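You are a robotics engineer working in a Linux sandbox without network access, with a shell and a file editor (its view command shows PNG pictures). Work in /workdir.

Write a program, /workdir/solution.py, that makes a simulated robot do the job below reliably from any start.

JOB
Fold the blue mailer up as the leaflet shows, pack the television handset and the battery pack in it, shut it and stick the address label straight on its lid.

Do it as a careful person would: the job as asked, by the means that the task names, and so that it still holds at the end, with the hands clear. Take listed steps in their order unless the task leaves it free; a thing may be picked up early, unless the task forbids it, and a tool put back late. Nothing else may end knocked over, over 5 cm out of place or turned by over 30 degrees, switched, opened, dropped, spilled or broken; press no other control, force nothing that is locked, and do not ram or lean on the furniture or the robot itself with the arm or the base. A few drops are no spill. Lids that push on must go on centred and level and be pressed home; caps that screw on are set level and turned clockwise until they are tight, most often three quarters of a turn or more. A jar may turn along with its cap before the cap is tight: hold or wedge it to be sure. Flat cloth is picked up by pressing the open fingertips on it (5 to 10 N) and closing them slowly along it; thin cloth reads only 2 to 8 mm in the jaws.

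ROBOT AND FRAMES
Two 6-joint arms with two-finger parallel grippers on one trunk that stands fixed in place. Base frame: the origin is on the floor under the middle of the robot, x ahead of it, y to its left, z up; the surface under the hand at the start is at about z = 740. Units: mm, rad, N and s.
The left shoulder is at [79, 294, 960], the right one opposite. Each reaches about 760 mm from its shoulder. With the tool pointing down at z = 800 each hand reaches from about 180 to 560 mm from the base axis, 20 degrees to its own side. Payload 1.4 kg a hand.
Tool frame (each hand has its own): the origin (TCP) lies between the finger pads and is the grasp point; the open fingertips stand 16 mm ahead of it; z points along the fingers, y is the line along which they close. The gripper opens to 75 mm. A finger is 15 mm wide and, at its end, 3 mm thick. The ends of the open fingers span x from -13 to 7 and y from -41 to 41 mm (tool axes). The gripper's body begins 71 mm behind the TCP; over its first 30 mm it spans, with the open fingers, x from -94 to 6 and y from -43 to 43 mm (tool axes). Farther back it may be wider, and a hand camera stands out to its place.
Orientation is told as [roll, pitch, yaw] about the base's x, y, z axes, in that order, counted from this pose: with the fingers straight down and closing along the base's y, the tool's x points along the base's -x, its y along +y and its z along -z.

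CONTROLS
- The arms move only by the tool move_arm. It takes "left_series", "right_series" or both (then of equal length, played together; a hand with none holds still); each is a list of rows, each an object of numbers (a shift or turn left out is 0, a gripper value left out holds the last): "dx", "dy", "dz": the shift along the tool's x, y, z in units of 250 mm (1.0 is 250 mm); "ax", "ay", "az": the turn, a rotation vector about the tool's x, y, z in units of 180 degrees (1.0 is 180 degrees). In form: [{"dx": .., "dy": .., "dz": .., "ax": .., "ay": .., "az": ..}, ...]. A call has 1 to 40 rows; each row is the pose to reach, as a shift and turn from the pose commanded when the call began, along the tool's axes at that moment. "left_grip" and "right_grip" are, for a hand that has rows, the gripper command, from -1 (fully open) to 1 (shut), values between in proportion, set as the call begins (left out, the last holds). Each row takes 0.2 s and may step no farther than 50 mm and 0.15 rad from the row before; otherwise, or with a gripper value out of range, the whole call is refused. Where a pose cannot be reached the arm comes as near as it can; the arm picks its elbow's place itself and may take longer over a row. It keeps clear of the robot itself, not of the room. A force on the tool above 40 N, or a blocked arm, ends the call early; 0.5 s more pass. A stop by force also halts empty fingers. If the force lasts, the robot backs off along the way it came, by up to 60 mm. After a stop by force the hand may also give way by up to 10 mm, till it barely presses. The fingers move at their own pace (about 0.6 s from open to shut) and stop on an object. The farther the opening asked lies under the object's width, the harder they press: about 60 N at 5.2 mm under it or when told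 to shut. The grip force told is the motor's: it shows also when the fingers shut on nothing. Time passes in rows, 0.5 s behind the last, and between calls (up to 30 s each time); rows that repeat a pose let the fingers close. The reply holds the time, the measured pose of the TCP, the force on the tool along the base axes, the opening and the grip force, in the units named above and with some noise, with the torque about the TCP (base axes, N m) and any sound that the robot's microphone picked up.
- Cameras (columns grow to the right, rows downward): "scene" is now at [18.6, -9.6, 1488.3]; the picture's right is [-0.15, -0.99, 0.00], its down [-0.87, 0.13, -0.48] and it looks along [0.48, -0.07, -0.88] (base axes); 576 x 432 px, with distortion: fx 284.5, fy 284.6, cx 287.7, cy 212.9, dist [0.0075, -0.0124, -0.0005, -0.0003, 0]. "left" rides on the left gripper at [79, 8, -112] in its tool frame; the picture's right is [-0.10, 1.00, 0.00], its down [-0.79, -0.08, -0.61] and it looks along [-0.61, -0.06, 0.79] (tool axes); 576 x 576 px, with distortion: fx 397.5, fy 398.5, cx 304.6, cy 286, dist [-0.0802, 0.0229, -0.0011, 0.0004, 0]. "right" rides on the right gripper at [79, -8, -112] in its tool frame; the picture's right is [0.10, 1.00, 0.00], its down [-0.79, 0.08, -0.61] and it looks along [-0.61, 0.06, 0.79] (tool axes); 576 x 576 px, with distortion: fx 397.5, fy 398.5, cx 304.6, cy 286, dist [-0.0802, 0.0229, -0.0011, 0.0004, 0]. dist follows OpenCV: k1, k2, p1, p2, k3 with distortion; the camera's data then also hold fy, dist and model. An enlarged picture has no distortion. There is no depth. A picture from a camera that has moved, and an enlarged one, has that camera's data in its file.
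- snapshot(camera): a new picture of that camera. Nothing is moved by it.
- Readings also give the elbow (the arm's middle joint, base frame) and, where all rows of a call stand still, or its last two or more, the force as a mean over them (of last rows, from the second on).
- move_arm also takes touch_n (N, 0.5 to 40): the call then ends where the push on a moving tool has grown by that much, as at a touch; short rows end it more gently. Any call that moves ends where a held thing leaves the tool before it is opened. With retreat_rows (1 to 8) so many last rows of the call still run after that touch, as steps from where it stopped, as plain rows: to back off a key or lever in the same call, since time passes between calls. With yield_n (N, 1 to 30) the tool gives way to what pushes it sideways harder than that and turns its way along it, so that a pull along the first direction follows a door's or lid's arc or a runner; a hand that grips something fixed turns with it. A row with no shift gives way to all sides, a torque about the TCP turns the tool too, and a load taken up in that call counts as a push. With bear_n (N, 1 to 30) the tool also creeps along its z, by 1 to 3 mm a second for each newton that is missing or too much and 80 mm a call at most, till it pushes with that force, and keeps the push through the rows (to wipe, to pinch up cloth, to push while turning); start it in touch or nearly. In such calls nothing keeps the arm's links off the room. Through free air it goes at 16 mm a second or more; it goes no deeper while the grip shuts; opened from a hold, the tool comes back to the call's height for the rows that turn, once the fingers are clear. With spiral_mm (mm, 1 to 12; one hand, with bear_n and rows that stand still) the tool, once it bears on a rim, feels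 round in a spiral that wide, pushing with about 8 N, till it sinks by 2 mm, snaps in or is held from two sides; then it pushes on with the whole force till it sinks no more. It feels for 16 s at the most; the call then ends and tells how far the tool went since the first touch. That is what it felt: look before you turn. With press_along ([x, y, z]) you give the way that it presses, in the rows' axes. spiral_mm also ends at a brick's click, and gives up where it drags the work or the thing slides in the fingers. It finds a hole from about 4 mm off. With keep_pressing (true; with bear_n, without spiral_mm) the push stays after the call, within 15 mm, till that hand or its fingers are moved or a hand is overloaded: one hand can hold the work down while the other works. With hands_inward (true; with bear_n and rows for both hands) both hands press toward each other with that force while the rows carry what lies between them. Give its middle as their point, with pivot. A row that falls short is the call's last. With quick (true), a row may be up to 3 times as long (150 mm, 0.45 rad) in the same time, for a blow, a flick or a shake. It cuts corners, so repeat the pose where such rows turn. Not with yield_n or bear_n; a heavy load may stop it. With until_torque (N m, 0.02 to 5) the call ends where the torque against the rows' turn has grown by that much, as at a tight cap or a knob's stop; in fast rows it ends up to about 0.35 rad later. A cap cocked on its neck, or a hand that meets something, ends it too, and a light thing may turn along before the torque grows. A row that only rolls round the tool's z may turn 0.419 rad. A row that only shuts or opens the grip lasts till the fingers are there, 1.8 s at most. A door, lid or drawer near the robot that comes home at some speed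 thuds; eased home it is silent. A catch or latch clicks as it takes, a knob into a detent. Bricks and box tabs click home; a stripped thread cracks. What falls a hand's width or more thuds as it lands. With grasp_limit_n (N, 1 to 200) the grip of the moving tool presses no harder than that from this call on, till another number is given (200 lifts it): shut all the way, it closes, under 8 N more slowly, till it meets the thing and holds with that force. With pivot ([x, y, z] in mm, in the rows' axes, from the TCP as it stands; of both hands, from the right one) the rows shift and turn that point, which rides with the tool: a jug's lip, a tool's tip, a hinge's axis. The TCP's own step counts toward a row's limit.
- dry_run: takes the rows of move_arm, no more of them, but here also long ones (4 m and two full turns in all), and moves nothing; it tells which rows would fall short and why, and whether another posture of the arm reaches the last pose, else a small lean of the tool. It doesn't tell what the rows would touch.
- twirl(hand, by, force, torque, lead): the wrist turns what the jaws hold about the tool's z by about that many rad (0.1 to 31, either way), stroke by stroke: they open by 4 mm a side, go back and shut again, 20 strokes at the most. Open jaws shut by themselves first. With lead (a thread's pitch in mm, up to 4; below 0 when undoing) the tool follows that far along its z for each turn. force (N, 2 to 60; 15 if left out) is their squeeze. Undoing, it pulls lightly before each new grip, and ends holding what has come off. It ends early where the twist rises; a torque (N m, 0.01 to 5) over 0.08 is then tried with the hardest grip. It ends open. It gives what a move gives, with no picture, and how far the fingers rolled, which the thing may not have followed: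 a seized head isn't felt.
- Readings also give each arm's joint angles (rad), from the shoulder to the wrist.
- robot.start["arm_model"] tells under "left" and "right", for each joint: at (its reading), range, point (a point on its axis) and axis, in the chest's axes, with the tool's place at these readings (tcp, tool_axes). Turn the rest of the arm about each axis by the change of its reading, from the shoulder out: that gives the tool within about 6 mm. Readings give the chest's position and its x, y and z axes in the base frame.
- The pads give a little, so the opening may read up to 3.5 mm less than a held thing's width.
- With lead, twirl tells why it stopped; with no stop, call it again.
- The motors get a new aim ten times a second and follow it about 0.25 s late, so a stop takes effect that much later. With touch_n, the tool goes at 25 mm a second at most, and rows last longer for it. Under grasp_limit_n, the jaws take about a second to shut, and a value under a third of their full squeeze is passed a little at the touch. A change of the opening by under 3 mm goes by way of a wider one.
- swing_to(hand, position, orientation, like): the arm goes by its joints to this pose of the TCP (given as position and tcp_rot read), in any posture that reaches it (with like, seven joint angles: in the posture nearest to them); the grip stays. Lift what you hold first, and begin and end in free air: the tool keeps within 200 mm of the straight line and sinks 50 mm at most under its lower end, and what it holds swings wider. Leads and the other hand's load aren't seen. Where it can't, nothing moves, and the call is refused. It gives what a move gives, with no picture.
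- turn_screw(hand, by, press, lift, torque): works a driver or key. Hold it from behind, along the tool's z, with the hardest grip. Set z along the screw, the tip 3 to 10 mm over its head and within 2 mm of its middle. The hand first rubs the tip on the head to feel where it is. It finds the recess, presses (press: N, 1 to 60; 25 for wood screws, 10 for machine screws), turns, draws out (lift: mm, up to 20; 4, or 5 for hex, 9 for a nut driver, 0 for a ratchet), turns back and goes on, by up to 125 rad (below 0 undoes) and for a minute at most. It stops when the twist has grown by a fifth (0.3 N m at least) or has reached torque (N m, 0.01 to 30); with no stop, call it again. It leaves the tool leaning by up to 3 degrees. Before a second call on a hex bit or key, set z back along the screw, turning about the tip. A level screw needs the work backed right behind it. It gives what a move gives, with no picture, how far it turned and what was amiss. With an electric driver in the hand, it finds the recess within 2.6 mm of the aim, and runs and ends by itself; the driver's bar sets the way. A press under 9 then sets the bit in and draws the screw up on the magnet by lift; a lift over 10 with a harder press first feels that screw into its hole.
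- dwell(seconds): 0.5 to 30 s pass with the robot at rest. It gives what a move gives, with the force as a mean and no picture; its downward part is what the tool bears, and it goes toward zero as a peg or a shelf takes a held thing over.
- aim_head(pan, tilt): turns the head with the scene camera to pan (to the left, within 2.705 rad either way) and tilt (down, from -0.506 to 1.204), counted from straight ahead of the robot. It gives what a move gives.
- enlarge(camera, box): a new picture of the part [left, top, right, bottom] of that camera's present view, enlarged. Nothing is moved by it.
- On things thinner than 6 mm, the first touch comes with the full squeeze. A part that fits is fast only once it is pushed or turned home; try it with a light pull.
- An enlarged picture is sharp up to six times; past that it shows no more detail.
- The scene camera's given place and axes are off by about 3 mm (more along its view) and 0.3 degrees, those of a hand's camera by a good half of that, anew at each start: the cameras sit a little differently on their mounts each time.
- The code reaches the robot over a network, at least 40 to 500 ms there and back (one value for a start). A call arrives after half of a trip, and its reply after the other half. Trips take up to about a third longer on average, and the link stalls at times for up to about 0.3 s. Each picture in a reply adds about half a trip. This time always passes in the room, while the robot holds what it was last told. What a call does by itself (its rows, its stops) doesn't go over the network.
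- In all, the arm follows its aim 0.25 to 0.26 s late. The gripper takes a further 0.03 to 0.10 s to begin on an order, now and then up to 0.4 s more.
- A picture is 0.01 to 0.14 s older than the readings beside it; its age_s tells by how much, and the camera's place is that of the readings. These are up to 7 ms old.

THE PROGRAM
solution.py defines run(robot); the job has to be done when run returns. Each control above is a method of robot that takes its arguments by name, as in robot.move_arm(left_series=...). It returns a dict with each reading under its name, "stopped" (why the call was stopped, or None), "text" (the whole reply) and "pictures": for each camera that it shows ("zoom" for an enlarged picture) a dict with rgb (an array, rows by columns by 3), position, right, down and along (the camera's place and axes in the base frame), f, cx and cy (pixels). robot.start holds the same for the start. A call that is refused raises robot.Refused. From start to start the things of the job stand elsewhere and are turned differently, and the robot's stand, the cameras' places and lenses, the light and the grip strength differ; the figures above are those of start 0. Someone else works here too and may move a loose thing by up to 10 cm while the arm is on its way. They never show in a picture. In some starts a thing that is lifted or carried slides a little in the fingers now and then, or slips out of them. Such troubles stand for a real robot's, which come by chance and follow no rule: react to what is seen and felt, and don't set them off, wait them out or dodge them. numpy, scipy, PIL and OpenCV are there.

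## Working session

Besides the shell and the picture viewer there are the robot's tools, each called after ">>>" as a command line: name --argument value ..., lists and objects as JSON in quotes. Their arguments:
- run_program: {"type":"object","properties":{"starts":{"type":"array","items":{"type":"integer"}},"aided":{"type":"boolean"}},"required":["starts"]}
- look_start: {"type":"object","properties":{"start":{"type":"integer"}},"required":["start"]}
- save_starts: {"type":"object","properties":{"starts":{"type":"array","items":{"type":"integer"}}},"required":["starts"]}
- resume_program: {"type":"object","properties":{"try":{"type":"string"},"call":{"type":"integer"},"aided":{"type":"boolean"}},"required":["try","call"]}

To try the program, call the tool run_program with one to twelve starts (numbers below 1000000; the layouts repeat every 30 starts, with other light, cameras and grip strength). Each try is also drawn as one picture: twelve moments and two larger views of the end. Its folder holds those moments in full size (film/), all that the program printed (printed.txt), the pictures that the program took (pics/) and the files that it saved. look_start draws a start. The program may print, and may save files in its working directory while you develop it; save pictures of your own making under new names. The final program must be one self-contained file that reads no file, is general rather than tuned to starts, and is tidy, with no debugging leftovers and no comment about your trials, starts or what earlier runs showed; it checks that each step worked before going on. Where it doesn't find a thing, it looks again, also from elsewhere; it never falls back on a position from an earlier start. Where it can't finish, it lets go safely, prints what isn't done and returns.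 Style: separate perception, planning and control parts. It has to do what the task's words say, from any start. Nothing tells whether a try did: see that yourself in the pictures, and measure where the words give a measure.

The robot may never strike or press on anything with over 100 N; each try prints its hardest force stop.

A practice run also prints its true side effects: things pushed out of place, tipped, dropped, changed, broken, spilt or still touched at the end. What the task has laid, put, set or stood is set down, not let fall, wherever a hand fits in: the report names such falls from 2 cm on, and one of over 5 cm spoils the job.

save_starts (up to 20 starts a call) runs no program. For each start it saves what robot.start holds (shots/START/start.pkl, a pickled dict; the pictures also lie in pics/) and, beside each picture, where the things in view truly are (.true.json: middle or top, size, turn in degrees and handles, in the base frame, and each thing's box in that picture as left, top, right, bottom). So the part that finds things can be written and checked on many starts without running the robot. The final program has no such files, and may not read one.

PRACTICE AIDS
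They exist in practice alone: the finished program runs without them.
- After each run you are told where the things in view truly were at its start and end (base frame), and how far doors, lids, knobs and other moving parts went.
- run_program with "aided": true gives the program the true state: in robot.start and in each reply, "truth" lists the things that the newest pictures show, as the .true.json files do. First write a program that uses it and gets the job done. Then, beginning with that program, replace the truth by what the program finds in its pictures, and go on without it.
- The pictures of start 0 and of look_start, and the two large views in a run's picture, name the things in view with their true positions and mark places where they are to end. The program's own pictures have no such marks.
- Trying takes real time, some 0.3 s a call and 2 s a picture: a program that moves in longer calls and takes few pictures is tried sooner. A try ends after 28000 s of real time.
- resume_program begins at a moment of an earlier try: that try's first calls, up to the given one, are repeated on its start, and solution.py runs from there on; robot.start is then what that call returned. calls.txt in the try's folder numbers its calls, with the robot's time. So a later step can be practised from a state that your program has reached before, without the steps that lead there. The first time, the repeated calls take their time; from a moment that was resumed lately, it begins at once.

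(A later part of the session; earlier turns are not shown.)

>>> run_program --starts '[110,111,112,113,114,115,116,117,118,119,120,121]'

```text
start 110: the program ran to its end; ended at 1290 s after 546 calls; force stops 0; side effects: none; picture: runs/093_start110/film.png
truly, at the start (base frame, mm): blue mailer middle [437.0, -30.0, 741.0], turned -105.0 degrees; television handset middle [396.0, 326.0, 749.0], turned -25.0 degrees; blue mailer inside top [441.0, -31.0, 743.0], turned -105.0 degrees; battery pack middle [580.0, 382.0, 748.0], turned 166.0 degrees; address label middle [470.0, -360.0, 815.0], turned -111.0 degrees; blue mailer right front ear middle [326.0, -123.0, 741.0], turned to -0.0 degrees (shut 90.0, open 0.0); blue mailer right outer wall middle [404.0, -155.0, 741.0], turned to -0.0 degrees (shut 90.0, open 0.0); blue mailer right wall top middle [395.0, -188.0, 741.0], turned to 0.0 degrees (shut 90.0, open 0.0); blue mailer right inner wall middle [386.0, -220.0, 741.0], turned to 0.0 degrees (shut 90.0, open 0.0); blue mailer front wall middle [356.0, -9.0, 741.0], turned to 0.0 degrees (shut 90.0, open 0.0); blue mailer right back ear middle [487.0, -167.0, 741.0], turned to 0.0 degrees (shut 90.0, open 0.0); blue mailer left front ear middle [388.0, 106.0, 741.0], turned to -0.0 degrees (shut 90.0, open 0.0); blue mailer back wall middle [519.0, -52.0, 741.0], turned to -0.0 degrees (shut 90.0, open 0.0); blue mailer left wall top middle [480.0, 127.0, 741.0], turned to 0.0 degrees (shut 90.0, open 0.0); blue mailer left outer wall middle [471.0, 94.0, 741.0], turned to -0.0 degrees (shut 90.0, open 0.0); blue mailer left inner wall middle [488.0, 159.0, 741.0], turned to 0.0 degrees (shut 90.0, open 0.0)
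truly, at the end (base frame, mm): blue mailer middle [403.0, 10.0, 741.0], turned -94.0 degrees; address label middle [402.0, -11.0, 802.0], turned -93.0 degrees; blue mailer left wall top middle [409.0, 105.0, 803.0], turned to 84.5 degrees (shut 90.0, open 0.0); label feeder middle [508.0, -375.0, 777.0], turned -111.0 degrees; blue mailer left front ear middle [376.0, 107.0, 773.0], turned to 89.4 degrees (shut 90.0, open 0.0); blue mailer right wall top middle [396.0, -85.0, 803.0], turned to 85.1 degrees (shut 90.0, open 0.0); blue mailer right front ear middle [363.0, -83.0, 773.0], turned to 89.4 degrees (shut 90.0, open 0.0); blue mailer left outer wall middle [410.0, 108.0, 772.0], turned to 89.6 degrees (shut 90.0, open 0.0); blue mailer left inner wall middle [409.0, 101.0, 773.0], turned to 94.8 degrees (shut 90.0, open 0.0); blue mailer left lid wing middle [410.0, 96.0, 778.0], turned to 92.1 degrees (shut 90.0, open 0.0); blue mailer right outer wall middle [396.0, -89.0, 772.0], turned to 89.6 degrees (shut 90.0, open 0.0); blue mailer right inner wall middle [397.0, -81.0, 773.0], turned to 94.2 degrees (shut 90.0, open 0.0); blue mailer right lid wing middle [398.0, -77.0, 778.0], turned to 91.6 degrees (shut 90.0, open 0.0); blue mailer front wall middle [346.0, 14.0, 772.0], turned to 83.6 degrees (shut 90.0, open 0.0); blue mailer tuck flap middle [352.0, 13.0, 771.0], turned to 88.2 degrees (shut 90.0, open 0.0); blue mailer lid middle [403.0, 10.0, 800.0], turned to 91.3 degrees (shut 90.0, open 0.0)
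truly, parts that move: blue mailer right front ear turns from 90 (shut) to 0 (open) degrees: -0 at the start, -8.9 to 150.3 on the way, 89.4 at the end; blue mailer right outer wall turns from 90 (shut) to 0 (open) degrees: -0 at the start, -0.1 to 91.4 on the way, 89.6 at the end; blue mailer right wall top turns from 90 (shut) to 0 (open) degrees: 0 at the start, 0 to 89.7 on the way, 85.1 at the end; blue mailer right inner wall turns from 90 (shut) to 0 (open) degrees: 0 at the start, 0 to 110.9 on the way, 94.2 at the end; blue mailer front wall turns from 90 (shut) to 0 (open) degrees: 0 at the start, 0 to 139.2 on the way, 83.6 at the end; blue mailer right back ear turns from 90 (shut) to 0 (open) degrees: 0 at the start, -26.6 to 149 on the way, 89.5 at the end; blue mailer left front ear turns from 90 (shut) to 0 (open) degrees: -0 at the start, -8.9 to 149.8 on the way, 89.4 at the end; blue mailer back wall turns from 90 (shut) to 0 (open) degrees: -0 at the start, -0 to 146 on the way, 91.2 at the end
Done; the label is 1 degrees off straight.

start 111: the program ran to its end; ended at 611 s after 251 calls; force stops 0; side effects: none; picture: runs/093_start111/film.png
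truly, at the start (base frame, mm): blue mailer middle [463.0, -33.0, 741.0], turned -103.0 degrees; television handset middle [629.0, 204.0, 749.0], turned 165.0 degrees; blue mailer inside top [467.0, -34.0, 743.0], turned -103.0 degrees; battery pack middle [552.0, 300.0, 748.0], turned -48.0 degrees; address label middle [488.0, -388.0, 815.0], turned -54.0 degrees; blue mailer right front ear middle [355.0, -130.0, 741.0], turned to -0.0 degrees (shut 90.0, open 0.0); blue mailer right outer wall middle [433.0, -159.0, 741.0], turned to -0.0 degrees (shut 90.0, open 0.0); blue mailer front wall middle [381.0, -14.0, 741.0], turned to 0.0 degrees (shut 90.0, open 0.0); blue mailer right wall top middle [425.0, -192.0, 741.0], turned to 0.0 degrees (shut 90.0, open 0.0); blue mailer right inner wall middle [418.0, -224.0, 741.0], turned to 0.0 degrees (shut 90.0, open 0.0); blue mailer right back ear middle [516.0, -168.0, 741.0], turned to 0.0 degrees (shut 90.0, open 0.0); blue mailer back wall middle [545.0, -52.0, 741.0], turned to -0.0 degrees (shut 90.0, open 0.0); blue mailer left front ear middle [409.0, 102.0, 741.0], turned to -0.0 degrees (shut 90.0, open 0.0); blue mailer left outer wall middle [492.0, 93.0, 741.0], turned to -0.0 degrees (shut 90.0, open 0.0); blue mailer right lid wing middle [601.0, -178.0, 741.0], turned to 0.0 degrees (shut 90.0, open 0.0); label feeder middle [521.0, -365.0, 777.0], turned -54.0 degrees
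truly, at the end (base frame, mm): blue mailer middle [408.0, 79.0, 742.0], turned -88.0 degrees; television handset middle [364.0, 388.0, 749.0], turned -179.0 degrees; blue mailer inside top [412.0, 79.0, 743.0], turned -88.0 degrees; battery pack middle [510.0, 379.0, 748.0], turned -7.0 degrees; address label middle [488.0, -388.0, 815.0], turned -54.0 degrees; blue mailer left front ear middle [343.0, 195.0, 770.0], turned to -0.9 degrees (shut 90.0, open 0.0); blue mailer left inner wall middle [399.0, 275.0, 742.0], turned to -0.0 degrees (shut 90.0, open 0.0); blue mailer left wall top middle [400.0, 242.0, 742.0], turned to 0.6 degrees (shut 90.0, open 0.0); blue mailer left outer wall middle [402.0, 208.0, 742.0], turned to 0.0 degrees (shut 90.0, open 0.0); blue mailer left lid wing middle [498.0, 192.0, 838.0], turned to 0.2 degrees (shut 90.0, open 0.0); label feeder middle [521.0, -365.0, 777.0], turned -54.0 degrees; blue mailer left back ear middle [473.0, 195.0, 770.0], turned to -40.5 degrees (shut 90.0, open 0.0); blue mailer right inner wall middle [416.0, -117.0, 742.0], turned to -0.0 degrees (shut 90.0, open 0.0); blue mailer front wall middle [349.0, 76.0, 771.0], turned to 80.7 degrees (shut 90.0, open 0.0); blue mailer right front ear middle [354.0, -42.0, 770.0], turned to -0.9 degrees (shut 90.0, open 0.0); blue mailer right wall top middle [415.0, -84.0, 742.0], turned to 0.7 degrees (shut 90.0, open 0.0)
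truly, parts that move: blue mailer right front ear turns from 90 (shut) to 0 (open) degrees: -0 at the start, -3.9 to 0.2 on the way, -0.9 at the end; blue mailer right outer wall turns from 90 (shut) to 0 (open) degrees: -0 at the start, -0.1 to 0.4 on the way, -0 at the end; blue mailer front wall turns from 90 (shut) to 0 (open) degrees: 0 at the start, -0.1 to 136.6 on the way, 80.7 at the end; blue mailer right wall top turns from 90 (shut) to 0 (open) degrees: 0 at the start, 0 to 0.9 on the way, 0.7 at the end; blue mailer right inner wall turns from 90 (shut) to 0 (open) degrees: 0 at the start, 0 to 0 on the way, -0 at the end; blue mailer right back ear turns from 90 (shut) to 0 (open) degrees: 0 at the start, -72.2 to 0.1 on the way, -34 at the end; blue mailer back wall turns from 90 (shut) to 0 (open) degrees: -0 at the start, -0 to 159.2 on the way, 86.8 at the end; blue mailer left front ear turns from 90 (shut) to 0 (open) degrees: -0 at the start, -3.9 to 0.2 on the way, -0.9 at the end
Trying again: stopped in row 17 (left hand): the held thing left the tool; the commanded pose is now the measured one.
Giving up, as the attempts to free the left back ear failed. Not done: fold the tray, pack it, shut it, label it.

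start 112: the program ran to its end; ended at 1373 s after 508 calls; force stops 0; side effects: none; picture: runs/093_start112/film.png
truly, at the start (base frame, mm): blue mailer middle [386.0, -138.0, 741.0], turned -61.0 degrees; television handset middle [423.0, 303.0, 749.0], turned 83.0 degrees; blue mailer inside top [390.0, -136.0, 743.0], turned -61.0 degrees; battery pack middle [540.0, 129.0, 748.0], turned 90.0 degrees; address label middle [294.0, -404.0, 815.0], turned -113.0 degrees; blue mailer front wall middle [313.0, -180.0, 741.0], turned to 0.0 degrees (shut 90.0, open 0.0); blue mailer left front ear middle [255.0, -76.0, 741.0], turned to -0.0 degrees (shut 90.0, open 0.0); blue mailer left outer wall middle [323.0, -26.0, 741.0], turned to -0.0 degrees (shut 90.0, open 0.0); blue mailer right front ear middle [372.0, -282.0, 741.0], turned to -0.0 degrees (shut 90.0, open 0.0); blue mailer left wall top middle [306.0, 4.0, 741.0], turned to 0.0 degrees (shut 90.0, open 0.0); blue mailer back wall middle [460.0, -97.0, 741.0], turned to -0.0 degrees (shut 90.0, open 0.0); blue mailer right outer wall middle [450.0, -251.0, 741.0], turned to -0.0 degrees (shut 90.0, open 0.0); blue mailer left inner wall middle [290.0, 32.0, 741.0], turned to 0.0 degrees (shut 90.0, open 0.0); blue mailer left back ear middle [400.0, 6.0, 741.0], turned to 0.0 degrees (shut 90.0, open 0.0); blue mailer right wall top middle [466.0, -280.0, 741.0], turned to 0.0 degrees (shut 90.0, open 0.0); blue mailer right back ear middle [517.0, -201.0, 741.0], turned to 0.0 degrees (shut 90.0, open 0.0)
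truly, at the end (base frame, mm): blue mailer middle [396.0, -14.0, 741.0], turned -80.0 degrees; address label middle [398.0, -38.0, 802.0], turned -81.0 degrees; label feeder middle [331.0, -419.0, 777.0], turned -113.0 degrees; blue mailer right wall top middle [412.0, -108.0, 803.0], turned to 87.1 degrees (shut 90.0, open 0.0); blue mailer right front ear middle [379.0, -114.0, 773.0], turned to 89.5 degrees (shut 90.0, open 0.0); blue mailer left wall top middle [380.0, 79.0, 803.0], turned to 87.0 degrees (shut 90.0, open 0.0); blue mailer right outer wall middle [413.0, -111.0, 772.0], turned to 89.5 degrees (shut 90.0, open 0.0); blue mailer left front ear middle [347.0, 74.0, 773.0], turned to 89.5 degrees (shut 90.0, open 0.0); blue mailer right inner wall middle [412.0, -104.0, 773.0], turned to 92.2 degrees (shut 90.0, open 0.0); blue mailer right lid wing middle [412.0, -98.0, 778.0], turned to 93.8 degrees (shut 90.0, open 0.0); blue mailer left outer wall middle [379.0, 83.0, 772.0], turned to 89.5 degrees (shut 90.0, open 0.0); blue mailer left inner wall middle [380.0, 76.0, 773.0], turned to 92.3 degrees (shut 90.0, open 0.0); blue mailer left lid wing middle [382.0, 71.0, 778.0], turned to 92.3 degrees (shut 90.0, open 0.0); blue mailer front wall middle [339.0, -24.0, 772.0], turned to 83.5 degrees (shut 90.0, open 0.0); blue mailer tuck flap middle [345.0, -23.0, 771.0], turned to 88.1 degrees (shut 90.0, open 0.0); blue mailer lid middle [396.0, -14.0, 800.0], turned to 91.3 degrees (shut 90.0, open 0.0)
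truly, parts that move: blue mailer front wall turns from 90 (shut) to 0 (open) degrees: 0 at the start, 0 to 139.8 on the way, 83.5 at the end; blue mailer left front ear turns from 90 (shut) to 0 (open) degrees: -0 at the start, -10.1 to 149.5 on the way, 89.5 at the end; blue mailer left outer wall turns from 90 (shut) to 0 (open) degrees: -0 at the start, -0.1 to 91.3 on the way, 89.5 at the end; blue mailer right front ear turns from 90 (shut) to 0 (open) degrees: -0 at the start, -10.1 to 149.9 on the way, 89.5 at the end; blue mailer left wall top turns from 90 (shut) to 0 (open) degrees: 0 at the start, 0 to 89.8 on the way, 87 at the end; blue mailer back wall turns from 90 (shut) to 0 (open) degrees: -0 at the start, -0 to 148.5 on the way, 91.3 at the end; blue mailer right outer wall turns from 90 (shut) to 0 (open) degrees: -0 at the start, -0.1 to 90.7 on the way, 89.5 at the end; blue mailer left inner wall turns from 90 (shut) to 0 (open) degrees: 0 at the start, -0.1 to 111.8 on the way, 92.3 at the end
Done; the label is 0 degrees off straight.

start 113: the program ran to its end; ended at 1332 s after 568 calls; force stops 0; side effects: none; picture: runs/093_start113/film.png
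truly, at the start (base frame, mm): blue mailer middle [364.0, -86.0, 741.0], turned -68.0 degrees; television handset middle [599.0, 244.0, 749.0], turned 88.0 degrees; blue mailer inside top [368.0, -84.0, 743.0], turned -68.0 degrees; battery pack middle [640.0, 378.0, 748.0], turned 116.0 degrees; address label middle [446.0, -454.0, 815.0], turned -63.0 degrees; blue mailer front wall middle [286.0, -117.0, 741.0], turned to 0.0 degrees (shut 90.0, open 0.0); blue mailer right front ear middle [331.0, -227.0, 741.0], turned to -0.0 degrees (shut 90.0, open 0.0); blue mailer right outer wall middle [412.0, -206.0, 741.0], turned to -0.0 degrees (shut 90.0, open 0.0); blue mailer left front ear middle [243.0, -7.0, 741.0], turned to -0.0 degrees (shut 90.0, open 0.0); blue mailer right wall top middle [425.0, -237.0, 741.0], turned to 0.0 degrees (shut 90.0, open 0.0); blue mailer back wall middle [443.0, -54.0, 741.0], turned to -0.0 degrees (shut 90.0, open 0.0); blue mailer left outer wall middle [316.0, 34.0, 741.0], turned to -0.0 degrees (shut 90.0, open 0.0); blue mailer right back ear middle [485.0, -165.0, 741.0], turned to 0.0 degrees (shut 90.0, open 0.0); blue mailer right inner wall middle [437.0, -268.0, 741.0], turned to 0.0 degrees (shut 90.0, open 0.0); blue mailer left wall top middle [303.0, 65.0, 741.0], turned to 0.0 degrees (shut 90.0, open 0.0); blue mailer left back ear middle [397.0, 55.0, 741.0], turned to 0.0 degrees (shut 90.0, open 0.0)
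truly, at the end (base frame, mm): blue mailer middle [391.0, -26.0, 741.0], turned -63.0 degrees; address label middle [399.0, -51.0, 802.0], turned -63.0 degrees; label feeder middle [482.0, -436.0, 777.0], turned -63.0 degrees; blue mailer right front ear middle [404.0, -126.0, 773.0], turned to 89.4 degrees (shut 90.0, open 0.0); blue mailer left wall top middle [348.0, 59.0, 803.0], turned to 83.3 degrees (shut 90.0, open 0.0); blue mailer right wall top middle [435.0, -111.0, 803.0], turned to 81.9 degrees (shut 90.0, open 0.0); blue mailer left outer wall middle [346.0, 62.0, 772.0], turned to 89.6 degrees (shut 90.0, open 0.0); blue mailer right outer wall middle [436.0, -114.0, 772.0], turned to 89.6 degrees (shut 90.0, open 0.0); blue mailer right lid wing middle [431.0, -102.0, 778.0], turned to 92.3 degrees (shut 90.0, open 0.0); blue mailer left inner wall middle [350.0, 55.0, 773.0], turned to 96.0 degrees (shut 90.0, open 0.0); blue mailer right inner wall middle [433.0, -107.0, 773.0], turned to 97.4 degrees (shut 90.0, open 0.0); blue mailer left front ear middle [318.0, 43.0, 773.0], turned to 89.4 degrees (shut 90.0, open 0.0); blue mailer left lid wing middle [353.0, 51.0, 778.0], turned to 93.1 degrees (shut 90.0, open 0.0); blue mailer front wall middle [340.0, -52.0, 772.0], turned to 83.2 degrees (shut 90.0, open 0.0); blue mailer tuck flap middle [345.0, -49.0, 771.0], turned to 88.1 degrees (shut 90.0, open 0.0); blue mailer lid middle [391.0, -26.0, 800.0], turned to 91.3 degrees (shut 90.0, open 0.0)
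truly, parts that move: blue mailer front wall turns from 90 (shut) to 0 (open) degrees: 0 at the start, 0 to 138.1 on the way, 83.2 at the end; blue mailer right front ear turns from 90 (shut) to 0 (open) degrees: -0 at the start, -6.6 to 149.9 on the way, 89.4 at the end; blue mailer right outer wall turns from 90 (shut) to 0 (open) degrees: -0 at the start, -0.1 to 91.5 on the way, 89.6 at the end; blue mailer left front ear turns from 90 (shut) to 0 (open) degrees: -0 at the start, -6.6 to 149.6 on the way, 89.4 at the end; blue mailer right wall top turns from 90 (shut) to 0 (open) degrees: 0 at the start, 0 to 89 on the way, 81.9 at the end; blue mailer back wall turns from 90 (shut) to 0 (open) degrees: -0 at the start, -0 to 145.1 on the way, 90.9 at the end; blue mailer left outer wall turns from 90 (shut) to 0 (open) degrees: -0 at the start, -0.1 to 92 on the way, 89.6 at the end; blue mailer right back ear turns from 90 (shut) to 0 (open) degrees: 0 at the start, -24.3 to 149.1 on the way, 89.5 at the end
Done; the label is 0 degrees off straight.

start 114: the program ran to its end; ended at 1176 s after 547 calls; force stops 0; side effects: none; picture: runs/093_start114/film.png
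truly, at the start (base frame, mm): blue mailer middle [487.0, -156.0, 741.0], turned -48.0 degrees; television handset middle [438.0, 250.0, 749.0], turned -89.0 degrees; blue mailer inside top [490.0, -154.0, 743.0], turned -48.0 degrees; battery pack middle [574.0, 205.0, 748.0], turned -83.0 degrees; address label middle [424.0, -371.0, 815.0], turned -115.0 degrees; blue mailer left inner wall middle [355.0, -11.0, 741.0], turned to 0.0 degrees (shut 90.0, open 0.0); blue mailer left front ear middle [346.0, -125.0, 741.0], turned to -0.0 degrees (shut 90.0, open 0.0); blue mailer left wall top middle [377.0, -36.0, 741.0], turned to 0.0 degrees (shut 90.0, open 0.0); blue mailer front wall middle [425.0, -213.0, 741.0], turned to 0.0 degrees (shut 90.0, open 0.0); blue mailer left outer wall middle [400.0, -61.0, 741.0], turned to -0.0 degrees (shut 90.0, open 0.0); blue mailer left back ear middle [469.0, -13.0, 741.0], turned to 0.0 degrees (shut 90.0, open 0.0); blue mailer left lid wing middle [537.0, 37.0, 741.0], turned to 0.0 degrees (shut 90.0, open 0.0); blue mailer right front ear middle [505.0, -300.0, 741.0], turned to -0.0 degrees (shut 90.0, open 0.0); label feeder middle [461.0, -388.0, 777.0], turned -115.0 degrees; blue mailer back wall middle [550.0, -100.0, 741.0], turned to -0.0 degrees (shut 90.0, open 0.0); blue mailer right outer wall middle [574.0, -252.0, 741.0], turned to -0.0 degrees (shut 90.0, open 0.0)
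truly, at the end (base frame, mm): blue mailer middle [390.0, 0.0, 741.0], turned -95.0 degrees; address label middle [388.0, -19.0, 802.0], turned -94.0 degrees; label feeder middle [461.0, -388.0, 777.0], turned -115.0 degrees; blue mailer left wall top middle [397.0, 95.0, 803.0], turned to 84.4 degrees (shut 90.0, open 0.0); blue mailer right wall top middle [382.0, -95.0, 803.0], turned to 84.7 degrees (shut 90.0, open 0.0); blue mailer left front ear middle [364.0, 97.0, 773.0], turned to 89.9 degrees (shut 90.0, open 0.0); blue mailer right front ear middle [349.0, -92.0, 773.0], turned to 89.9 degrees (shut 90.0, open 0.0); blue mailer left outer wall middle [398.0, 98.0, 772.0], turned to 89.6 degrees (shut 90.0, open 0.0); blue mailer right outer wall middle [382.0, -98.0, 772.0], turned to 89.6 degrees (shut 90.0, open 0.0); blue mailer left inner wall middle [397.0, 91.0, 773.0], turned to 94.9 degrees (shut 90.0, open 0.0); blue mailer left lid wing middle [398.0, 86.0, 778.0], turned to 91.3 degrees (shut 90.0, open 0.0); blue mailer right inner wall middle [383.0, -91.0, 773.0], turned to 94.6 degrees (shut 90.0, open 0.0); blue mailer right lid wing middle [384.0, -86.0, 778.0], turned to 92.2 degrees (shut 90.0, open 0.0); blue mailer front wall middle [332.0, 4.0, 772.0], turned to 83.1 degrees (shut 90.0, open 0.0); blue mailer tuck flap middle [338.0, 4.0, 771.0], turned to 88.1 degrees (shut 90.0, open 0.0); blue mailer lid middle [390.0, 0.0, 800.0], turned to 91.3 degrees (shut 90.0, open 0.0)
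truly, parts that move: blue mailer left inner wall turns from 90 (shut) to 0 (open) degrees: 0 at the start, 0 to 110.2 on the way, 94.9 at the end; blue mailer left front ear turns from 90 (shut) to 0 (open) degrees: -0 at the start, -9 to 149.2 on the way, 89.9 at the end; blue mailer left wall top turns from 90 (shut) to 0 (open) degrees: 0 at the start, -0.4 to 90 on the way, 84.4 at the end; blue mailer front wall turns from 90 (shut) to 0 (open) degrees: 0 at the start, 0 to 139.2 on the way, 83.1 at the end; blue mailer left outer wall turns from 90 (shut) to 0 (open) degrees: -0 at the start, -0.1 to 91.5 on the way, 89.6 at the end; blue mailer left back ear turns from 90 (shut) to 0 (open) degrees: 0 at the start, -10.1 to 149.3 on the way, 89.5 at the end; blue mailer left lid wing turns from 90 (shut) to 0 (open) degrees: 0 at the start, 0 to 164.4 on the way, 91.3 at the end; blue mailer right front ear turns from 90 (shut) to 0 (open) degrees: -0 at the start, -9 to 149.8 on the way, 89.9 at the end
Trying to tuck the lid in: stopped in row 7 (right hand): the held thing left the tool; the commanded pose is now the measured one.
Done; the label is 0 degrees off straight.

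start 115: the program ran to its end; ended at 1212 s after 526 calls; force stops 0; side effects: none; picture: runs/093_start115/film.png
truly, at the start (base frame, mm): blue mailer middle [361.0, -216.0, 741.0], turned -117.0 degrees; television handset middle [395.0, 247.0, 749.0], turned 161.0 degrees; blue mailer inside top [364.0, -218.0, 743.0], turned -117.0 degrees; battery pack middle [391.0, 93.0, 748.0], turned -105.0 degrees; address label middle [403.0, -514.0, 815.0], turned -73.0 degrees; blue mailer left front ear middle [340.0, -72.0, 741.0], turned to -0.0 degrees (shut 90.0, open 0.0); blue mailer left wall top middle [434.0, -70.0, 741.0], turned to 0.0 degrees (shut 90.0, open 0.0); blue mailer left inner wall middle [449.0, -41.0, 741.0], turned to 0.0 degrees (shut 90.0, open 0.0); blue mailer left outer wall middle [419.0, -101.0, 741.0], turned to -0.0 degrees (shut 90.0, open 0.0); blue mailer right outer wall middle [303.0, -331.0, 741.0], turned to -0.0 degrees (shut 90.0, open 0.0); blue mailer front wall middle [286.0, -178.0, 741.0], turned to 0.0 degrees (shut 90.0, open 0.0); blue mailer right wall top middle [288.0, -361.0, 741.0], turned to 0.0 degrees (shut 90.0, open 0.0); blue mailer right front ear middle [233.0, -284.0, 741.0], turned to -0.0 degrees (shut 90.0, open 0.0); blue mailer right back ear middle [382.0, -359.0, 741.0], turned to 0.0 degrees (shut 90.0, open 0.0); blue mailer right inner wall middle [273.0, -391.0, 741.0], turned to 0.0 degrees (shut 90.0, open 0.0); blue mailer back wall middle [437.0, -254.0, 741.0], turned to -0.0 degrees (shut 90.0, open 0.0)
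truly, at the end (base frame, mm): blue mailer middle [395.0, -33.0, 741.0], turned -65.0 degrees; address label middle [404.0, -60.0, 802.0], turned -66.0 degrees; blue mailer right front ear middle [405.0, -133.0, 773.0], turned to 89.4 degrees (shut 90.0, open 0.0); blue mailer right wall top middle [436.0, -119.0, 803.0], turned to 86.1 degrees (shut 90.0, open 0.0); blue mailer left wall top middle [355.0, 54.0, 803.0], turned to 86.6 degrees (shut 90.0, open 0.0); label feeder middle [442.0, -503.0, 777.0], turned -73.0 degrees; blue mailer left outer wall middle [354.0, 57.0, 772.0], turned to 89.6 degrees (shut 90.0, open 0.0); blue mailer right outer wall middle [437.0, -122.0, 772.0], turned to 89.6 degrees (shut 90.0, open 0.0); blue mailer right lid wing middle [432.0, -110.0, 778.0], turned to 93.8 degrees (shut 90.0, open 0.0); blue mailer right inner wall middle [434.0, -115.0, 773.0], turned to 93.2 degrees (shut 90.0, open 0.0); blue mailer left inner wall middle [357.0, 50.0, 773.0], turned to 92.7 degrees (shut 90.0, open 0.0); blue mailer left front ear middle [325.0, 40.0, 773.0], turned to 89.4 degrees (shut 90.0, open 0.0); blue mailer left lid wing middle [360.0, 46.0, 778.0], turned to 92.4 degrees (shut 90.0, open 0.0); blue mailer front wall middle [343.0, -57.0, 772.0], turned to 83.7 degrees (shut 90.0, open 0.0); blue mailer tuck flap middle [349.0, -54.0, 771.0], turned to 88.1 degrees (shut 90.0, open 0.0); blue mailer lid middle [396.0, -32.0, 800.0], turned to 91.3 degrees (shut 90.0, open 0.0)
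truly, parts that move: blue mailer left front ear turns from 90 (shut) to 0 (open) degrees: -0 at the start, -9.2 to 149.7 on the way, 89.4 at the end; blue mailer left wall top turns from 90 (shut) to 0 (open) degrees: 0 at the start, -0.2 to 90.3 on the way, 86.6 at the end; blue mailer left inner wall turns from 90 (shut) to 0 (open) degrees: 0 at the start, 0 to 109.7 on the way, 92.7 at the end; blue mailer left outer wall turns from 90 (shut) to 0 (open) degrees: -0 at the start, -0.1 to 91.6 on the way, 89.6 at the end; blue mailer right outer wall turns from 90 (shut) to 0 (open) degrees: -0 at the start, -0.1 to 91.3 on the way, 89.6 at the end; blue mailer front wall turns from 90 (shut) to 0 (open) degrees: 0 at the start, 0 to 139.3 on the way, 83.7 at the end; blue mailer right wall top turns from 90 (shut) to 0 (open) degrees: 0 at the start, 0 to 90.2 on the way, 86.1 at the end; blue mailer right front ear turns from 90 (shut) to 0 (open) degrees: -0 at the start, -9.2 to 150.1 on the way, 89.4 at the end
Done; the label is 2 degrees off straight.

start 116: the program ran to its end; ended at 1400 s after 573 calls; force stops 0; side effects: none; picture: runs/093_start116/film.png
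truly, at the start (base frame, mm): blue mailer middle [419.0, -97.0, 741.0], turned 38.0 degrees; television handset middle [402.0, 470.0, 749.0], turned 20.0 degrees; blue mailer inside top [417.0, -94.0, 743.0], turned 38.0 degrees; battery pack middle [445.0, 359.0, 748.0], turned 8.0 degrees; address label middle [478.0, -309.0, 815.0], turned -88.0 degrees; blue mailer right lid wing middle [403.0, 103.0, 741.0], turned to 0.0 degrees (shut 90.0, open 0.0); blue mailer tuck flap middle [268.0, 98.0, 741.0], turned to -0.0 degrees (shut 90.0, open 0.0); blue mailer lid middle [317.0, 35.0, 741.0], turned to -0.0 degrees (shut 90.0, open 0.0); blue mailer right back ear middle [462.0, 41.0, 741.0], turned to 0.0 degrees (shut 90.0, open 0.0); blue mailer back wall middle [367.0, -30.0, 741.0], turned to -0.0 degrees (shut 90.0, open 0.0); label feeder middle [519.0, -307.0, 777.0], turned -88.0 degrees; blue mailer left lid wing middle [230.0, -31.0, 741.0], turned to 0.0 degrees (shut 90.0, open 0.0); blue mailer left front ear middle [377.0, -235.0, 741.0], turned to -0.0 degrees (shut 90.0, open 0.0); blue mailer right outer wall middle [521.0, -18.0, 741.0], turned to -0.0 degrees (shut 90.0, open 0.0); blue mailer right wall top middle [548.0, 3.0, 741.0], turned to 0.0 degrees (shut 90.0, open 0.0); blue mailer right inner wall middle [574.0, 23.0, 741.0], turned to 0.0 degrees (shut 90.0, open 0.0)
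truly, at the end (base frame, mm): blue mailer middle [401.0, 8.0, 741.0], turned -91.0 degrees; address label middle [398.0, -14.0, 802.0], turned -91.0 degrees; blue mailer left wall top middle [403.0, 103.0, 803.0], turned to 82.3 degrees (shut 90.0, open 0.0); blue mailer left front ear middle [369.0, 104.0, 773.0], turned to 89.4 degrees (shut 90.0, open 0.0); blue mailer right wall top middle [398.0, -87.0, 803.0], turned to 82.8 degrees (shut 90.0, open 0.0); label feeder middle [519.0, -307.0, 777.0], turned -88.0 degrees; blue mailer right front ear middle [365.0, -86.0, 773.0], turned to 89.4 degrees (shut 90.0, open 0.0); blue mailer left outer wall middle [403.0, 107.0, 772.0], turned to 89.6 degrees (shut 90.0, open 0.0); blue mailer left inner wall middle [403.0, 100.0, 773.0], turned to 97.0 degrees (shut 90.0, open 0.0); blue mailer left lid wing middle [404.0, 94.0, 778.0], turned to 93.1 degrees (shut 90.0, open 0.0); blue mailer right outer wall middle [398.0, -90.0, 772.0], turned to 89.6 degrees (shut 90.0, open 0.0); blue mailer right inner wall middle [399.0, -83.0, 773.0], turned to 96.4 degrees (shut 90.0, open 0.0); blue mailer right lid wing middle [400.0, -77.0, 778.0], turned to 93.4 degrees (shut 90.0, open 0.0); blue mailer front wall middle [343.0, 10.0, 772.0], turned to 83.3 degrees (shut 90.0, open 0.0); blue mailer tuck flap middle [349.0, 10.0, 771.0], turned to 88.1 degrees (shut 90.0, open 0.0); blue mailer lid middle [401.0, 8.0, 800.0], turned to 91.3 degrees (shut 90.0, open 0.0)
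truly, parts that move: blue mailer right lid wing turns from 90 (shut) to 0 (open) degrees: 0 at the start, 0 to 165.3 on the way, 93.4 at the end; blue mailer tuck flap turns from 90 (shut) to 0 (open) degrees: -0 at the start, -0.4 to 116.2 on the way, 88.1 at the end; blue mailer lid turns from 90 (shut) to 0 (open) degrees: -0 at the start, -59.5 to 91.3 on the way, 91.3 at the end; blue mailer right back ear turns from 90 (shut) to 0 (open) degrees: 0 at the start, -24.7 to 148.8 on the way, 89.5 at the end; blue mailer back wall turns from 90 (shut) to 0 (open) degrees: -0 at the start, -0.1 to 145.3 on the way, 91.3 at the end; blue mailer left lid wing turns from 90 (shut) to 0 (open) degrees: 0 at the start, 0 to 164.4 on the way, 93.1 at the end; blue mailer left front ear turns from 90 (shut) to 0 (open) degrees: -0 at the start, -6.3 to 149.9 on the way, 89.4 at the end; blue mailer right outer wall turns from 90 (shut) to 0 (open) degrees: -0 at the start, -0.1 to 91.7 on the way, 89.6 at the end
Done; the label is 0 degrees off straight.

start 117: the program ran to its end; ended at 1268 s after 567 calls; force stops 0; side effects: none; picture: runs/093_start117/film.png
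truly, at the start (base frame, mm): blue mailer middle [288.0, -104.0, 741.0], turned -123.0 degrees; television handset middle [390.0, 313.0, 749.0], turned 41.0 degrees; blue mailer inside top [292.0, -106.0, 743.0], turned -123.0 degrees; battery pack middle [542.0, 201.0, 748.0], turned -65.0 degrees; address label middle [355.0, -467.0, 815.0], turned -79.0 degrees; blue mailer right back ear middle [293.0, -248.0, 741.0], turned to 0.0 degrees (shut 90.0, open 0.0); blue mailer right lid wing middle [369.0, -287.0, 741.0], turned to 0.0 degrees (shut 90.0, open 0.0); blue mailer back wall middle [359.0, -150.0, 741.0], turned to -0.0 degrees (shut 90.0, open 0.0); blue mailer lid middle [428.0, -195.0, 741.0], turned to -0.0 degrees (shut 90.0, open 0.0); blue mailer right outer wall middle [218.0, -212.0, 741.0], turned to -0.0 degrees (shut 90.0, open 0.0); blue mailer right wall top middle [199.0, -240.0, 741.0], turned to 0.0 degrees (shut 90.0, open 0.0); blue mailer left front ear middle [284.0, 41.0, 741.0], turned to -0.0 degrees (shut 90.0, open 0.0); blue mailer right inner wall middle [181.0, -268.0, 741.0], turned to 0.0 degrees (shut 90.0, open 0.0); blue mailer tuck flap middle [495.0, -238.0, 741.0], turned to -0.0 degrees (shut 90.0, open 0.0); blue mailer right front ear middle [154.0, -157.0, 741.0], turned to -0.0 degrees (shut 90.0, open 0.0); blue mailer left back ear middle [423.0, -50.0, 741.0], turned to 0.0 degrees (shut 90.0, open 0.0)
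truly, at the end (base frame, mm): blue mailer middle [392.0, -15.0, 741.0], turned -62.0 degrees; address label middle [404.0, -37.0, 802.0], turned -62.0 degrees; label feeder middle [394.0, -459.0, 777.0], turned -79.0 degrees; blue mailer right front ear middle [407.0, -115.0, 773.0], turned to 89.4 degrees (shut 90.0, open 0.0); blue mailer right wall top middle [437.0, -99.0, 803.0], turned to 80.6 degrees (shut 90.0, open 0.0); blue mailer left wall top middle [347.0, 69.0, 803.0], turned to 85.4 degrees (shut 90.0, open 0.0); blue mailer right outer wall middle [438.0, -102.0, 772.0], turned to 89.6 degrees (shut 90.0, open 0.0); blue mailer right inner wall middle [435.0, -95.0, 774.0], turned to 98.7 degrees (shut 90.0, open 0.0); blue mailer right lid wing middle [433.0, -89.0, 778.0], turned to 96.5 degrees (shut 90.0, open 0.0); blue mailer left outer wall middle [345.0, 72.0, 772.0], turned to 89.6 degrees (shut 90.0, open 0.0); blue mailer front wall middle [341.0, -42.0, 772.0], turned to 83.5 degrees (shut 90.0, open 0.0); blue mailer tuck flap middle [346.0, -39.0, 771.0], turned to 88.1 degrees (shut 90.0, open 0.0); blue mailer left inner wall middle [349.0, 66.0, 773.0], turned to 93.9 degrees (shut 90.0, open 0.0); blue mailer left front ear middle [317.0, 53.0, 773.0], turned to 89.4 degrees (shut 90.0, open 0.0); blue mailer left lid wing middle [352.0, 62.0, 778.0], turned to 91.5 degrees (shut 90.0, open 0.0); blue mailer lid middle [392.0, -15.0, 800.0], turned to 91.3 degrees (shut 90.0, open 0.0)
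truly, parts that move: blue mailer right back ear turns from 90 (shut) to 0 (open) degrees: 0 at the start, -19.8 to 148.9 on the way, 89.5 at the end; blue mailer right lid wing turns from 90 (shut) to 0 (open) degrees: 0 at the start, 0 to 168.1 on the way, 96.5 at the end; blue mailer back wall turns from 90 (shut) to 0 (open) degrees: -0 at the start, -0 to 143.5 on the way, 91.3 at the end; blue mailer lid turns from 90 (shut) to 0 (open) degrees: -0 at the start, -58.2 to 91.3 on the way, 91.3 at the end; blue mailer right outer wall turns from 90 (shut) to 0 (open) degrees: -0 at the start, -0.1 to 91.8 on the way, 89.6 at the end; blue mailer right wall top turns from 90 (shut) to 0 (open) degrees: 0 at the start, 0 to 82.9 on the way, 80.6 at the end; blue mailer left front ear turns from 90 (shut) to 0 (open) degrees: -0 at the start, -10.2 to 149.2 on the way, 89.4 at the end; blue mailer right inner wall turns from 90 (shut) to 0 (open) degrees: 0 at the start, 0 to 112.2 on the way, 98.7 at the end
Done; the label is 2 degrees off straight.

start 118: the program ran to its end; ended at 1292 s after 575 calls; force stops 0; side effects: none; picture: runs/093_start118/film.png
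truly, at the start (base frame, mm): blue mailer middle [532.0, 46.0, 741.0], turned 147.0 degrees; television handset middle [343.0, 332.0, 749.0], turned 105.0 degrees; blue mailer inside top [530.0, 43.0, 743.0], turned 147.0 degrees; battery pack middle [498.0, 260.0, 748.0], turned -114.0 degrees; address label middle [497.0, -348.0, 815.0], turned -76.0 degrees; blue mailer right inner wall middle [367.0, 152.0, 741.0], turned to 0.0 degrees (shut 90.0, open 0.0); blue mailer right lid wing middle [349.0, -36.0, 741.0], turned to 0.0 degrees (shut 90.0, open 0.0); blue mailer right wall top middle [395.0, 134.0, 741.0], turned to 0.0 degrees (shut 90.0, open 0.0); blue mailer tuck flap middle [399.0, -162.0, 741.0], turned to -0.0 degrees (shut 90.0, open 0.0); blue mailer lid middle [442.0, -95.0, 741.0], turned to -0.0 degrees (shut 90.0, open 0.0); blue mailer right outer wall middle [423.0, 116.0, 741.0], turned to -0.0 degrees (shut 90.0, open 0.0); blue mailer right back ear middle [387.0, 40.0, 741.0], turned to 0.0 degrees (shut 90.0, open 0.0); blue mailer right front ear middle [477.0, 180.0, 741.0], turned to -0.0 degrees (shut 90.0, open 0.0); blue mailer back wall middle [486.0, -25.0, 741.0], turned to -0.0 degrees (shut 90.0, open 0.0); blue mailer left lid wing middle [534.0, -154.0, 741.0], turned to 0.0 degrees (shut 90.0, open 0.0); blue mailer left back ear middle [587.0, -88.0, 741.0], turned to 0.0 degrees (shut 90.0, open 0.0)
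truly, at the end (base frame, mm): blue mailer middle [383.0, 17.0, 741.0], turned -91.0 degrees; address label middle [383.0, -6.0, 802.0], turned -90.0 degrees; blue mailer left wall top middle [384.0, 112.0, 803.0], turned to 85.5 degrees (shut 90.0, open 0.0); blue mailer left front ear middle [351.0, 112.0, 773.0], turned to 89.4 degrees (shut 90.0, open 0.0); blue mailer right wall top middle [382.0, -79.0, 803.0], turned to 85.3 degrees (shut 90.0, open 0.0); blue mailer right front ear middle [348.0, -78.0, 773.0], turned to 89.4 degrees (shut 90.0, open 0.0); blue mailer left outer wall middle [384.0, 115.0, 772.0], turned to 89.6 degrees (shut 90.0, open 0.0); blue mailer left inner wall middle [384.0, 108.0, 773.0], turned to 93.8 degrees (shut 90.0, open 0.0); blue mailer left lid wing middle [385.0, 102.0, 778.0], turned to 92.9 degrees (shut 90.0, open 0.0); blue mailer right outer wall middle [382.0, -82.0, 772.0], turned to 89.6 degrees (shut 90.0, open 0.0); blue mailer right inner wall middle [382.0, -75.0, 773.0], turned to 94.0 degrees (shut 90.0, open 0.0); blue mailer right lid wing middle [383.0, -69.0, 778.0], turned to 92.5 degrees (shut 90.0, open 0.0); label feeder middle [536.0, -338.0, 777.0], turned -76.0 degrees; blue mailer front wall middle [326.0, 17.0, 772.0], turned to 83.6 degrees (shut 90.0, open 0.0); blue mailer lid middle [383.0, 17.0, 800.0], turned to 91.3 degrees (shut 90.0, open 0.0); blue mailer tuck flap middle [332.0, 17.0, 771.0], turned to 88.1 degrees (shut 90.0, open 0.0)
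truly, parts that move: blue mailer right inner wall turns from 90 (shut) to 0 (open) degrees: 0 at the start, 0 to 111 on the way, 94 at the end; blue mailer right lid wing turns from 90 (shut) to 0 (open) degrees: 0 at the start, 0 to 167.5 on the way, 92.5 at the end; blue mailer right wall top turns from 90 (shut) to 0 (open) degrees: 0 at the start, -0.1 to 86.9 on the way, 85.3 at the end; blue mailer tuck flap turns from 90 (shut) to 0 (open) degrees: -0 at the start, -1.5 to 113.5 on the way, 88.1 at the end; blue mailer lid turns from 90 (shut) to 0 (open) degrees: -0 at the start, -58.9 to 91.8 on the way, 91.3 at the end; blue mailer right outer wall turns from 90 (shut) to 0 (open) degrees: -0 at the start, -0.1 to 91.7 on the way, 89.6 at the end; blue mailer right back ear turns from 90 (shut) to 0 (open) degrees: 0 at the start, -21.5 to 149.1 on the way, 89.5 at the end; blue mailer right front ear turns from 90 (shut) to 0 (open) degrees: -0 at the start, -8.3 to 149.9 on the way, 89.4 at the end
Done; the label is 1 degrees off straight.

start 119: the program ran to its end; ended at 1264 s after 590 calls; force stops 0; side effects: none; picture: runs/093_start119/film.png
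truly, at the start (base frame, mm): blue mailer middle [373.0, -155.0, 741.0], turned 141.0 degrees; television handset middle [249.0, 167.0, 749.0], turned -163.0 degrees; blue mailer inside top [371.0, -158.0, 743.0], turned 141.0 degrees; battery pack middle [378.0, 174.0, 748.0], turned -3.0 degrees; address label middle [335.0, -510.0, 815.0], turned -73.0 degrees; blue mailer right front ear middle [335.0, -16.0, 741.0], turned to -0.0 degrees (shut 90.0, open 0.0); blue mailer right inner wall middle [222.0, -30.0, 741.0], turned to 0.0 degrees (shut 90.0, open 0.0); blue mailer right wall top middle [248.0, -52.0, 741.0], turned to 0.0 degrees (shut 90.0, open 0.0); blue mailer right outer wall middle [274.0, -73.0, 741.0], turned to -0.0 degrees (shut 90.0, open 0.0); blue mailer left lid wing middle [351.0, -354.0, 741.0], turned to 0.0 degrees (shut 90.0, open 0.0); blue mailer lid middle [267.0, -284.0, 741.0], turned to -0.0 degrees (shut 90.0, open 0.0); blue mailer left back ear middle [412.0, -295.0, 741.0], turned to 0.0 degrees (shut 90.0, open 0.0); blue mailer back wall middle [320.0, -220.0, 741.0], turned to -0.0 degrees (shut 90.0, open 0.0); blue mailer tuck flap middle [217.0, -346.0, 741.0], turned to -0.0 degrees (shut 90.0, open 0.0); label feeder middle [374.0, -498.0, 777.0], turned -73.0 degrees; blue mailer right back ear middle [229.0, -144.0, 741.0], turned to 0.0 degrees (shut 90.0, open 0.0)
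truly, at the end (base frame, mm): blue mailer middle [402.0, -18.0, 741.0], turned -79.0 degrees; address label middle [402.0, -38.0, 802.0], turned -78.0 degrees; label feeder middle [374.0, -498.0, 777.0], turned -73.0 degrees; blue mailer right wall top middle [420.0, -111.0, 803.0], turned to 82.4 degrees (shut 90.0, open 0.0); blue mailer right front ear middle [387.0, -118.0, 773.0], turned to 89.4 degrees (shut 90.0, open 0.0); blue mailer left wall top middle [383.0, 76.0, 803.0], turned to 83.4 degrees (shut 90.0, open 0.0); blue mailer left front ear middle [350.0, 69.0, 773.0], turned to 89.4 degrees (shut 90.0, open 0.0); blue mailer left outer wall middle [383.0, 79.0, 772.0], turned to 89.6 degrees (shut 90.0, open 0.0); blue mailer right outer wall middle [420.0, -115.0, 772.0], turned to 89.6 degrees (shut 90.0, open 0.0); blue mailer right inner wall middle [419.0, -108.0, 773.0], turned to 96.8 degrees (shut 90.0, open 0.0); blue mailer right lid wing middle [419.0, -103.0, 778.0], turned to 91.5 degrees (shut 90.0, open 0.0); blue mailer left inner wall middle [384.0, 72.0, 773.0], turned to 95.9 degrees (shut 90.0, open 0.0); blue mailer left lid wing middle [386.0, 67.0, 778.0], turned to 92.9 degrees (shut 90.0, open 0.0); blue mailer front wall middle [345.0, -29.0, 772.0], turned to 83.5 degrees (shut 90.0, open 0.0); blue mailer tuck flap middle [351.0, -28.0, 771.0], turned to 88.1 degrees (shut 90.0, open 0.0); blue mailer lid middle [402.0, -18.0, 800.0], turned to 91.3 degrees (shut 90.0, open 0.0)
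truly, parts that move: blue mailer right front ear turns from 90 (shut) to 0 (open) degrees: -0 at the start, -9.2 to 149.9 on the way, 89.4 at the end; blue mailer right inner wall turns from 90 (shut) to 0 (open) degrees: 0 at the start, 0 to 110.4 on the way, 96.8 at the end; blue mailer right wall top turns from 90 (shut) to 0 (open) degrees: 0 at the start, 0 to 90.2 on the way, 82.4 at the end; blue mailer right outer wall turns from 90 (shut) to 0 (open) degrees: -0 at the start, -0.1 to 90.9 on the way, 89.6 at the end; blue mailer left lid wing turns from 90 (shut) to 0 (open) degrees: 0 at the start, 0 to 165.5 on the way, 92.9 at the end; blue mailer lid turns from 90 (shut) to 0 (open) degrees: -0 at the start, -59.8 to 91.6 on the way, 91.3 at the end; blue mailer left back ear turns from 90 (shut) to 0 (open) degrees: 0 at the start, -11.4 to 149.2 on the way, 89.5 at the end; blue mailer back wall turns from 90 (shut) to 0 (open) degrees: -0 at the start, -0.1 to 145.6 on the way, 91 at the end
Trying to fold the back wall: stopped in row 5 (right hand): the arm was blocked; the commanded pose is now the measured one.
Done; the label is 0 degrees off straight.

start 120: the program ran to its end; ended at 1200 s after 554 calls; force stops 1, the hardest at 40 N; side effects: none; picture: runs/093_start120/film.png
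truly, at the start (base frame, mm): blue mailer middle [384.0, -11.0, 741.0], turned -67.0 degrees; television handset middle [396.0, 305.0, 749.0], turned 27.0 degrees; blue mailer inside top [388.0, -10.0, 743.0], turned -67.0 degrees; battery pack middle [649.0, 237.0, 748.0], turned 107.0 degrees; address label middle [371.0, -361.0, 815.0], turned -59.0 degrees; blue mailer left inner wall middle [307.0, 169.0, 741.0], turned to 0.0 degrees (shut 90.0, open 0.0); blue mailer front wall middle [307.0, -44.0, 741.0], turned to 0.0 degrees (shut 90.0, open 0.0); blue mailer left wall top middle [320.0, 139.0, 741.0], turned to 0.0 degrees (shut 90.0, open 0.0); blue mailer right front ear middle [354.0, -153.0, 741.0], turned to -0.0 degrees (shut 90.0, open 0.0); blue mailer left outer wall middle [334.0, 108.0, 741.0], turned to -0.0 degrees (shut 90.0, open 0.0); blue mailer left back ear middle [414.0, 131.0, 741.0], turned to 0.0 degrees (shut 90.0, open 0.0); blue mailer right outer wall middle [435.0, -130.0, 741.0], turned to -0.0 degrees (shut 90.0, open 0.0); blue mailer right wall top middle [448.0, -161.0, 741.0], turned to 0.0 degrees (shut 90.0, open 0.0); blue mailer left front ear middle [261.0, 65.0, 741.0], turned to -0.0 degrees (shut 90.0, open 0.0); blue mailer left lid wing middle [496.0, 155.0, 741.0], turned to 0.0 degrees (shut 90.0, open 0.0); blue mailer right inner wall middle [461.0, -191.0, 741.0], turned to 0.0 degrees (shut 90.0, open 0.0)
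truly, at the end (base frame, mm): blue mailer middle [387.0, -27.0, 741.0], turned -65.0 degrees; address label middle [394.0, -46.0, 802.0], turned -65.0 degrees; label feeder middle [406.0, -340.0, 777.0], turned -59.0 degrees; blue mailer right front ear middle [397.0, -127.0, 773.0], turned to 89.4 degrees (shut 90.0, open 0.0); blue mailer right wall top middle [427.0, -113.0, 803.0], turned to 81.7 degrees (shut 90.0, open 0.0); blue mailer left wall top middle [347.0, 60.0, 803.0], turned to 85.6 degrees (shut 90.0, open 0.0); blue mailer right outer wall middle [429.0, -116.0, 772.0], turned to 89.6 degrees (shut 90.0, open 0.0); blue mailer right lid wing middle [424.0, -104.0, 778.0], turned to 92.0 degrees (shut 90.0, open 0.0); blue mailer right inner wall middle [426.0, -109.0, 774.0], turned to 97.6 degrees (shut 90.0, open 0.0); blue mailer left outer wall middle [346.0, 63.0, 772.0], turned to 89.6 degrees (shut 90.0, open 0.0); blue mailer left inner wall middle [349.0, 56.0, 773.0], turned to 93.7 degrees (shut 90.0, open 0.0); blue mailer left front ear middle [317.0, 46.0, 773.0], turned to 89.4 degrees (shut 90.0, open 0.0); blue mailer left lid wing middle [352.0, 52.0, 778.0], turned to 91.8 degrees (shut 90.0, open 0.0); blue mailer front wall middle [335.0, -51.0, 772.0], turned to 83.6 degrees (shut 90.0, open 0.0); blue mailer tuck flap middle [341.0, -48.0, 771.0], turned to 88.2 degrees (shut 90.0, open 0.0); blue mailer lid middle [387.0, -26.0, 800.0], turned to 91.3 degrees (shut 90.0, open 0.0)
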